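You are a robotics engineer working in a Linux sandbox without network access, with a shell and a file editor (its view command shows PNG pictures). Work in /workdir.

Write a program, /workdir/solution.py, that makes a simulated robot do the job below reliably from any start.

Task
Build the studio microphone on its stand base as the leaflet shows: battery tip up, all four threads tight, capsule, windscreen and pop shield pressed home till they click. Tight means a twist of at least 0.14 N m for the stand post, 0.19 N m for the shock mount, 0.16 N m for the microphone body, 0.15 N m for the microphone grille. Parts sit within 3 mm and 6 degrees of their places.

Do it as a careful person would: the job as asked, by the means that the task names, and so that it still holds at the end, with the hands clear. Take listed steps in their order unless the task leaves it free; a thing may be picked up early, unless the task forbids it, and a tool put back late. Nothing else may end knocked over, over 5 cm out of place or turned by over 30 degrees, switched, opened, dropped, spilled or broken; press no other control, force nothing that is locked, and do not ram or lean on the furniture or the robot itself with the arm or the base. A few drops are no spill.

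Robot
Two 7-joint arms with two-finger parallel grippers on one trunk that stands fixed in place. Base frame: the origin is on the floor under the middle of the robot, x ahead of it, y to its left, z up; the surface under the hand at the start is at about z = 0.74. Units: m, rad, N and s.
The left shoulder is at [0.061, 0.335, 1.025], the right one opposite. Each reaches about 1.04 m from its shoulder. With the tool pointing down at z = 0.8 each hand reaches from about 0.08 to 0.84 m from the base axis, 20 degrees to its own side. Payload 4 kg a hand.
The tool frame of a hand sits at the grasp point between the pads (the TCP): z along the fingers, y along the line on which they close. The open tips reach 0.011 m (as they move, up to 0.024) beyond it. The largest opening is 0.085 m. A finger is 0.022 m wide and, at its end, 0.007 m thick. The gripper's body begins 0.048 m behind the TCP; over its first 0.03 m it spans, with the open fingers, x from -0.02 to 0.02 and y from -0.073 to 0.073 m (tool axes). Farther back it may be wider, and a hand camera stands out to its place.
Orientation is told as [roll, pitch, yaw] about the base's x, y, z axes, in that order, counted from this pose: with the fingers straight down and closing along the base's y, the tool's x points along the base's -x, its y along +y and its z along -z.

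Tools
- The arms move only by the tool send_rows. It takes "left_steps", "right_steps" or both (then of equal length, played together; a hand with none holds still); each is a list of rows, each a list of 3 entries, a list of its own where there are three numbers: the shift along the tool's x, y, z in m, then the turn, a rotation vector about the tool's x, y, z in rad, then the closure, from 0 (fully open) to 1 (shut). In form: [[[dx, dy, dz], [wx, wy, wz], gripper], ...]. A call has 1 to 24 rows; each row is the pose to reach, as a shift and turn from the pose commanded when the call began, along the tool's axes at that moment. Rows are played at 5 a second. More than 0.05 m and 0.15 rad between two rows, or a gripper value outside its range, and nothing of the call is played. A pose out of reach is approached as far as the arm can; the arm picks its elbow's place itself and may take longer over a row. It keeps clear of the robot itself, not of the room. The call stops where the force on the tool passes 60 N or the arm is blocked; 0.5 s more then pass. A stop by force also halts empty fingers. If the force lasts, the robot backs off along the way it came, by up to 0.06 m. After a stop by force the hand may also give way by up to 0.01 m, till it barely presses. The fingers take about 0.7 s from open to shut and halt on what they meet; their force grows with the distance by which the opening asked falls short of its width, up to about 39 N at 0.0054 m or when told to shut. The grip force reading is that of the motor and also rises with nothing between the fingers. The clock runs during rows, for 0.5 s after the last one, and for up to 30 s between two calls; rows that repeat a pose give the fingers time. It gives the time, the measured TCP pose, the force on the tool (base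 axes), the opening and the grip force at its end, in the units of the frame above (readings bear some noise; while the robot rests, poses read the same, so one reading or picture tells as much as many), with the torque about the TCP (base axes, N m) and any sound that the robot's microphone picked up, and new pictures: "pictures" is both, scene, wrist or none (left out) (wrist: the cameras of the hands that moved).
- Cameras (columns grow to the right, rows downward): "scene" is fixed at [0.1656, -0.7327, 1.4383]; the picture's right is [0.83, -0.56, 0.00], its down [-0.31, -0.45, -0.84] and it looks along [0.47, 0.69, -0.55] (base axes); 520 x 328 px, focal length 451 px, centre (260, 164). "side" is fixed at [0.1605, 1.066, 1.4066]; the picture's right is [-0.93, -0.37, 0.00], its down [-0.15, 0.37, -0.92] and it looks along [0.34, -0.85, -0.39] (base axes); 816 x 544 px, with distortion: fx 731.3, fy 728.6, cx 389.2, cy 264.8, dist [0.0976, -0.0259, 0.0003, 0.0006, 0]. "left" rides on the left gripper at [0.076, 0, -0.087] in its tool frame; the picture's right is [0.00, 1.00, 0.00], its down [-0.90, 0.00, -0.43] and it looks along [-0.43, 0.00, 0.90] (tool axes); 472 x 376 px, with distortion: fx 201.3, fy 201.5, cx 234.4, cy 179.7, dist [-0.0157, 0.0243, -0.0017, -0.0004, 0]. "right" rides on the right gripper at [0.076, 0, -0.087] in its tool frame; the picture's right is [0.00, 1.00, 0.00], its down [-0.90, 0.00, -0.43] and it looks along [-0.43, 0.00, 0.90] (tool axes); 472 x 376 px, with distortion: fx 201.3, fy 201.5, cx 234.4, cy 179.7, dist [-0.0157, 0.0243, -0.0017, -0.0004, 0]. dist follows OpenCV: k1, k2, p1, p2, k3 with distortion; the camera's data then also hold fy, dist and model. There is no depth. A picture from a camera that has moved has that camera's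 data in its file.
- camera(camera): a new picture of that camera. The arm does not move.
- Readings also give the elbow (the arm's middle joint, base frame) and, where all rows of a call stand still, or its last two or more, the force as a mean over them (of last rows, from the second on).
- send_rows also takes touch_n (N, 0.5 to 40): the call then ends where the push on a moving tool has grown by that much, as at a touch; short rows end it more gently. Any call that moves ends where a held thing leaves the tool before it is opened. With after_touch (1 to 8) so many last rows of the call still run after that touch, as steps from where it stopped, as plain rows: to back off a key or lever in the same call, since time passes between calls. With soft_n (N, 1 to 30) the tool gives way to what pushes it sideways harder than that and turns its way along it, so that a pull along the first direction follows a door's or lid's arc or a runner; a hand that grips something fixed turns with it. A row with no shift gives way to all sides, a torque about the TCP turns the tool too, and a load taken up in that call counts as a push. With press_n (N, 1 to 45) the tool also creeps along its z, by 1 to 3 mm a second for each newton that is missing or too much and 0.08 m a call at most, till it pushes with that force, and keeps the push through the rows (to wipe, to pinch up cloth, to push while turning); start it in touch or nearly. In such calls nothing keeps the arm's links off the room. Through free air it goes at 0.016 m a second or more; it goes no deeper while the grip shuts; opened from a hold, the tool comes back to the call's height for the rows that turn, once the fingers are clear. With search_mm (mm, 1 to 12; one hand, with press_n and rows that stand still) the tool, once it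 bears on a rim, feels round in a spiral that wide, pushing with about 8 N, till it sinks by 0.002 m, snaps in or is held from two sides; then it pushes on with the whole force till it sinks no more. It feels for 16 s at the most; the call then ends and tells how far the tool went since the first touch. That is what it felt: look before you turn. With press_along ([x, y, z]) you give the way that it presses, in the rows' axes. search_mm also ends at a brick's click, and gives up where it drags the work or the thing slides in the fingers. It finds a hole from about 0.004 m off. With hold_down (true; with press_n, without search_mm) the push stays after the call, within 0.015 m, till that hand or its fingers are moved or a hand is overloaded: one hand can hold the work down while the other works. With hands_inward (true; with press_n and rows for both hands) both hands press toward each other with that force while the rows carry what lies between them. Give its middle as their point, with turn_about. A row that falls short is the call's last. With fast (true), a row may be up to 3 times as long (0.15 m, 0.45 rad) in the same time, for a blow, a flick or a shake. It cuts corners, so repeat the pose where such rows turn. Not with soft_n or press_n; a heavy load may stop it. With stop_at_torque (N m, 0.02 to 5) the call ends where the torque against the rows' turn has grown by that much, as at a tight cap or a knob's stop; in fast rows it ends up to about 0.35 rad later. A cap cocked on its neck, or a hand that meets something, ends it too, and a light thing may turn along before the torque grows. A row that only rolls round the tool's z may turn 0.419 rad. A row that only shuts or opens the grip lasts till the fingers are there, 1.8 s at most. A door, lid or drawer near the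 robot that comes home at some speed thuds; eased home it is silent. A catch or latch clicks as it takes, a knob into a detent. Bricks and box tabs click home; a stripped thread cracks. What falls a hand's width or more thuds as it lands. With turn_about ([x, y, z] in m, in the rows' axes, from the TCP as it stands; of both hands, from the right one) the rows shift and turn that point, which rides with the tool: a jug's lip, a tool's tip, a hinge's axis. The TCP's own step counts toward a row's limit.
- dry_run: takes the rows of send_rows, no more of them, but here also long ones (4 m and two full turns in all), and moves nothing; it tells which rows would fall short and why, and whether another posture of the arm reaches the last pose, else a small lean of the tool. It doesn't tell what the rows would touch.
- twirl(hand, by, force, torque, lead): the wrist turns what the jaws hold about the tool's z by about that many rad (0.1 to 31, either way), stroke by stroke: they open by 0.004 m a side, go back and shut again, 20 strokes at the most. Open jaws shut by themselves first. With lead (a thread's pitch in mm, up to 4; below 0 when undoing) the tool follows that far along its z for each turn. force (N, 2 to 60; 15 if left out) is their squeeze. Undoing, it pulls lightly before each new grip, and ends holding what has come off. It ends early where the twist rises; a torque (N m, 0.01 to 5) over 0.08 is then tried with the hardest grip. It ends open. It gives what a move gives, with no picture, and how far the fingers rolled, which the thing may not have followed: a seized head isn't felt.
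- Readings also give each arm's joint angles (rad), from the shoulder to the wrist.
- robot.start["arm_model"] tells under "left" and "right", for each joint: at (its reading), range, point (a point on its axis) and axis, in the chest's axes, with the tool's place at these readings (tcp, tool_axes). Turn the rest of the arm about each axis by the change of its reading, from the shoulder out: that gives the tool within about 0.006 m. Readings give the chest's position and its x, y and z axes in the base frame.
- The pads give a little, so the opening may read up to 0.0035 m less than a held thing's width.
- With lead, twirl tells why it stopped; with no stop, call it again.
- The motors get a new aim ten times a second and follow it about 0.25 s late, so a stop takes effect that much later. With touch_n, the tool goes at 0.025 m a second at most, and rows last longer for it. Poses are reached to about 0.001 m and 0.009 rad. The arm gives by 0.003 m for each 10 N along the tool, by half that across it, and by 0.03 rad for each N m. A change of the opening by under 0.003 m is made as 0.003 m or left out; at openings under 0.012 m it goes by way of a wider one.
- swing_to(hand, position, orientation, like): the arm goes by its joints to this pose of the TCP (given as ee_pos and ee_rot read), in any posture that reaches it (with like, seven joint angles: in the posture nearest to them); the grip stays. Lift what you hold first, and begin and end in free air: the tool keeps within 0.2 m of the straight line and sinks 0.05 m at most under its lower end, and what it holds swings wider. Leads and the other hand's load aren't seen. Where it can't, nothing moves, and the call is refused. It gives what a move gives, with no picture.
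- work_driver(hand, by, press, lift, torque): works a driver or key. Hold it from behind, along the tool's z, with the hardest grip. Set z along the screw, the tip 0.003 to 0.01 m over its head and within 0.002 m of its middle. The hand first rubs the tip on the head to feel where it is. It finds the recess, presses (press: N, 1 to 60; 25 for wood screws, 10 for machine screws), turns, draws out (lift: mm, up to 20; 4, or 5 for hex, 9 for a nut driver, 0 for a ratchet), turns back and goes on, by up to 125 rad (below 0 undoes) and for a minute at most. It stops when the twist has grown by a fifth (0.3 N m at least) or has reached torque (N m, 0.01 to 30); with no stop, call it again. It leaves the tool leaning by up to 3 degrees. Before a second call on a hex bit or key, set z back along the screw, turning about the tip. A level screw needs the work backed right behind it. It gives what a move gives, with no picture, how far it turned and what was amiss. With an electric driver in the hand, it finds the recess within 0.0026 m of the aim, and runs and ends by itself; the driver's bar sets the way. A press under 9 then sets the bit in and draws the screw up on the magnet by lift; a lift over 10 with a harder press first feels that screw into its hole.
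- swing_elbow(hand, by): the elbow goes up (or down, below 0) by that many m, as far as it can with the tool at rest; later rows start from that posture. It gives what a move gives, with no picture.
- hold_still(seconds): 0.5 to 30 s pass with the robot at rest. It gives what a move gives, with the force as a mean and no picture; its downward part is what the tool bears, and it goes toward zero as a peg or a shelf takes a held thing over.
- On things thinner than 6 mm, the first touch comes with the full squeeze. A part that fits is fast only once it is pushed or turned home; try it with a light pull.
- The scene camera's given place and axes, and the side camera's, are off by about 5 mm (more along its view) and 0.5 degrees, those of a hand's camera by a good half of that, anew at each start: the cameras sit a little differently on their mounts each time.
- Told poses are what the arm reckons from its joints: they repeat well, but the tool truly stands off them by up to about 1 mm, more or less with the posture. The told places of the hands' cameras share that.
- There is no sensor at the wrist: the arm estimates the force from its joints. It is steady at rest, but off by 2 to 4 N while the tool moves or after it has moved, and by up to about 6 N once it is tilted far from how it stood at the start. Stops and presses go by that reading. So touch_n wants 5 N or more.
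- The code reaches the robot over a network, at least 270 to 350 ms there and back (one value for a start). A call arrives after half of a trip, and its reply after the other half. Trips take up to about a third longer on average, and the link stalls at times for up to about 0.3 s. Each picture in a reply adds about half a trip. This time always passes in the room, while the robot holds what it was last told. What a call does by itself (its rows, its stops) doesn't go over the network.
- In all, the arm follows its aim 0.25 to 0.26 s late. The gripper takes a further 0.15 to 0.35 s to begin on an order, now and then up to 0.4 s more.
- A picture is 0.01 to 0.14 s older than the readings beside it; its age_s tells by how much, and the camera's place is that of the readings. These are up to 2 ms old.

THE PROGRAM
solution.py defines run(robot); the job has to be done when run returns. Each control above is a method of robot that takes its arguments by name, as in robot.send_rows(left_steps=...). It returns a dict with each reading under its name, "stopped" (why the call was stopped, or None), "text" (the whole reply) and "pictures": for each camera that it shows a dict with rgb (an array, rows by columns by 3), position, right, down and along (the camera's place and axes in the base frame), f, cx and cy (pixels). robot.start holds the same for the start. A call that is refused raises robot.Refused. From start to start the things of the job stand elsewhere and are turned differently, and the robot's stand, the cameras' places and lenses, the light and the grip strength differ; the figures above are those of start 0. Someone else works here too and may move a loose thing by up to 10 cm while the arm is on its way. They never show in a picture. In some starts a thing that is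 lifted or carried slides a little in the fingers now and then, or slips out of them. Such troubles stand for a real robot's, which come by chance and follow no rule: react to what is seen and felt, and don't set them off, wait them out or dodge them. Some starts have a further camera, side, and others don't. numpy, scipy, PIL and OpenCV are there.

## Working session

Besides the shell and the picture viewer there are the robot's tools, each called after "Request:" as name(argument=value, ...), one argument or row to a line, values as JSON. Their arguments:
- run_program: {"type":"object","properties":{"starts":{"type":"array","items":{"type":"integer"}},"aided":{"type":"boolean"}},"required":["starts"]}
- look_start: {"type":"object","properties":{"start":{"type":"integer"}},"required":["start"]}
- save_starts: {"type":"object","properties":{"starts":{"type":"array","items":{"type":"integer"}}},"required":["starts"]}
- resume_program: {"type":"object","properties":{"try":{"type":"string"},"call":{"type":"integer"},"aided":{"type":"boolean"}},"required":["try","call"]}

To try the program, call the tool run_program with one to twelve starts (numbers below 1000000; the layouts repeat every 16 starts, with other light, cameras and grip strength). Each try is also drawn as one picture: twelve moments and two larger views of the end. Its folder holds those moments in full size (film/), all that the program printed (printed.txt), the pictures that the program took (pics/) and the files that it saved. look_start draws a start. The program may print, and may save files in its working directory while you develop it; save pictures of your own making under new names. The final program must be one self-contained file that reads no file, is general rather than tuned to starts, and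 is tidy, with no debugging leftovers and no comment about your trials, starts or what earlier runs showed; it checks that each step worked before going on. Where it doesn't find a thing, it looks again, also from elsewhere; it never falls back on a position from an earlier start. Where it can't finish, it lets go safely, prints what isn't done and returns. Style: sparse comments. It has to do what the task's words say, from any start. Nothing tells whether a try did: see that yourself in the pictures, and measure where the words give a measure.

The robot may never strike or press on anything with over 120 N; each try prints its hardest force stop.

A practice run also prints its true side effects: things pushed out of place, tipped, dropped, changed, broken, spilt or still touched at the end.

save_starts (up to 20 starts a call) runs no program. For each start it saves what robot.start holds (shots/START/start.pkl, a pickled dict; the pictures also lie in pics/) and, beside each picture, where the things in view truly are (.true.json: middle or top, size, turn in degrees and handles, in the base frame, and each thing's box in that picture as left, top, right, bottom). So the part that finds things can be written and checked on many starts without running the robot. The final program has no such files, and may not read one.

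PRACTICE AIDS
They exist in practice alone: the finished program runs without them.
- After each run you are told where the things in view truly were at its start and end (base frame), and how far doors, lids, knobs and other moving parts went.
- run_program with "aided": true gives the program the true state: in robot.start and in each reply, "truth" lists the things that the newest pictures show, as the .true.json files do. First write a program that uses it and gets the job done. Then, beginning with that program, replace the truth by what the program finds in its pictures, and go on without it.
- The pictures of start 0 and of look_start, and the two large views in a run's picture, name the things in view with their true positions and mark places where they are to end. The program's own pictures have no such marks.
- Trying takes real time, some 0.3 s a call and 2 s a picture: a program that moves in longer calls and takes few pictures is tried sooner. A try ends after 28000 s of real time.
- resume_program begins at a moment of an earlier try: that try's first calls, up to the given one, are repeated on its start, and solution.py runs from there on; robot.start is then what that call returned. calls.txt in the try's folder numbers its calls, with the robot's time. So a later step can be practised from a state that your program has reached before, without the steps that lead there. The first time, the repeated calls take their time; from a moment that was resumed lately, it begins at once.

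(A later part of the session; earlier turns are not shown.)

View /tmp/m.png

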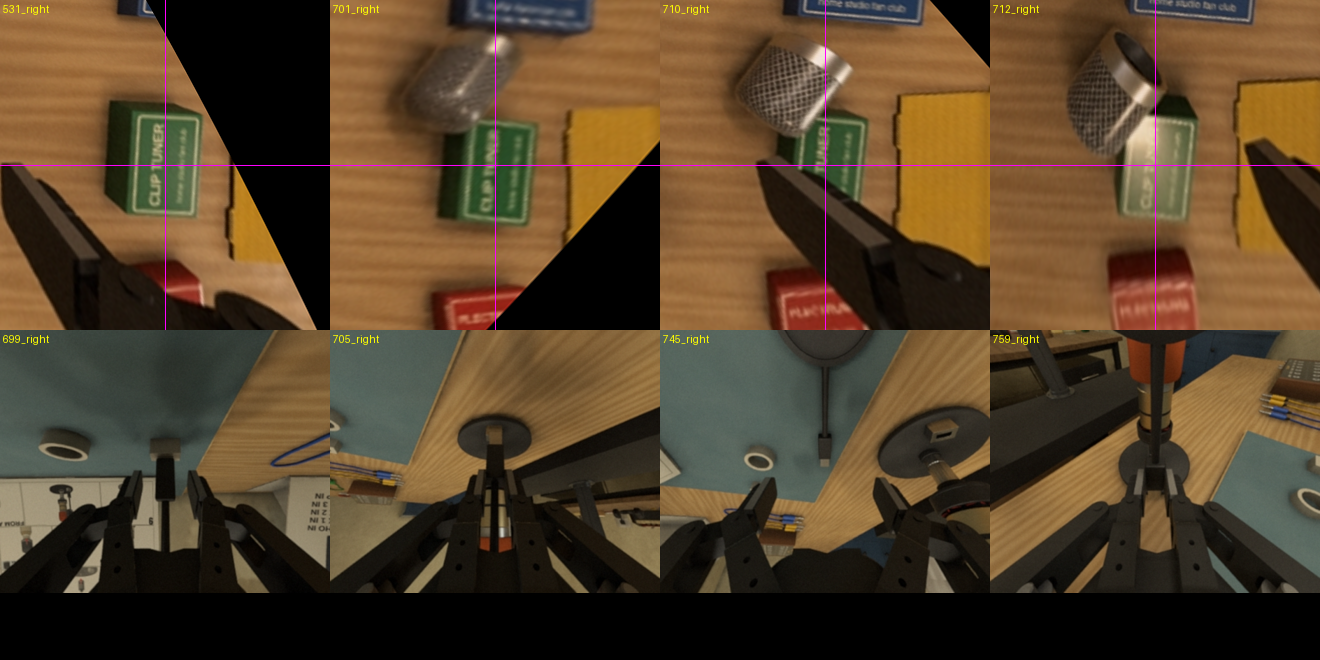

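View /tmp/tip.png

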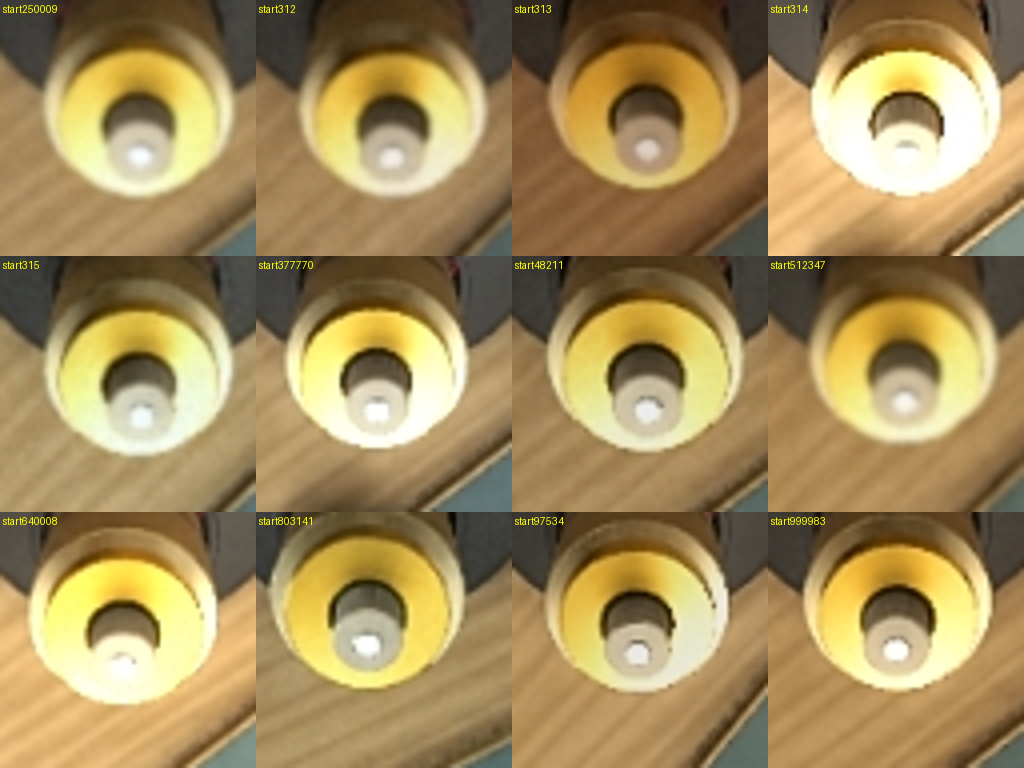

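```bash
cd /workdir; cmp solution.py runs/059_start999983/solution.py && cmp solution.py runs/058_start300/solution.py && echo "identical to the tested file"; grep -nE "^(import|from) " solution.py; grep -nE "\bopen\(|pickle|np\.load|imread|truth|RESUME|TODO|debug" solution.py || echo "no file reads or leftovers"; grep -n "#" solution.py | grep -v -- "-----" | cut -c1-170; cat runs/058_start*/printed.txt runs/059_start*/printed.txt | sort | uniq -c | sort -rn; grep -l slipped runs/058_start*/printed.txt runs/059_start*/printed.txt | wc -l
```

```text
identical to the tested file
7:from contextlib import suppress
8:from dataclasses import dataclass
10:import cv2
11:import numpy as np
12:from scipy.spatial.transform import Rotation
no file reads or leftovers
211:# In mm: the width at the grip, where the fingertips are in a grip from above, and the heights
212:# at which a slanted grip may cross the axis.
229:    bottom: float       # of the seated part, over the bottom of the base
230:    joint: float        # the height from which the part shows
231:    inside: float       # this near its seat, the part has passed every rim
232:    pitch: float = 0.0  # of its thread, in mm
233:    push: float = 0.0   # a force that makes it click home
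234:    feeler: float = 0.0  # the opening at which the fingertips land on its top
248:# The mat's own axes: x from its front edge toward the leaflet, y to the left, z from its top.
264:# Rows of x, y, z in the tool's axes and a radius; a finger's are from the inner edge of its tip.
289:# Log colours as warmth, tint, lightness and grain, once the wood and the mat in a picture are
290:# brought to GROUND_COLOURS. Each row is a Gaussian of one material: its weight before wood and
291:# before anything else (metal mirrors what it stands on), four means and four spreads.
506:# Against an unknown backdrop, only the battery's green is rare enough to count for much.
974:LIFT_REACH = 0.645  # from a shoulder; farther out, the heavy base drags
975:SAG = 0.025  # how far a part may slide down in the fingers
1249:# Two rounds of looks for each hand: x, y toward its own side, pitch, and yaw toward its own side.
1257:CREEP = 0.002  # a row's length into a hole or out of it; a quicker pull can drag the base along
1259:TANG_SWING = 0.0018  # toward the hand, as the leaning pop shield is drawn from its holder
      3 the grille slipped out of the fingers
      3 the capsule slipped out of the fingers
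      3 the base slipped out of the fingers
      2 there is no room for the base
      2 the shock mount slipped out of the fingers
      2 the body slipped out of the fingers
      2 the base is not where it was
      1 the windscreen slipped out of the fingers
      1 the post slipped out of the fingers
      1 the pop shield did not click home
      1 the grille is no longer where it was
10
```

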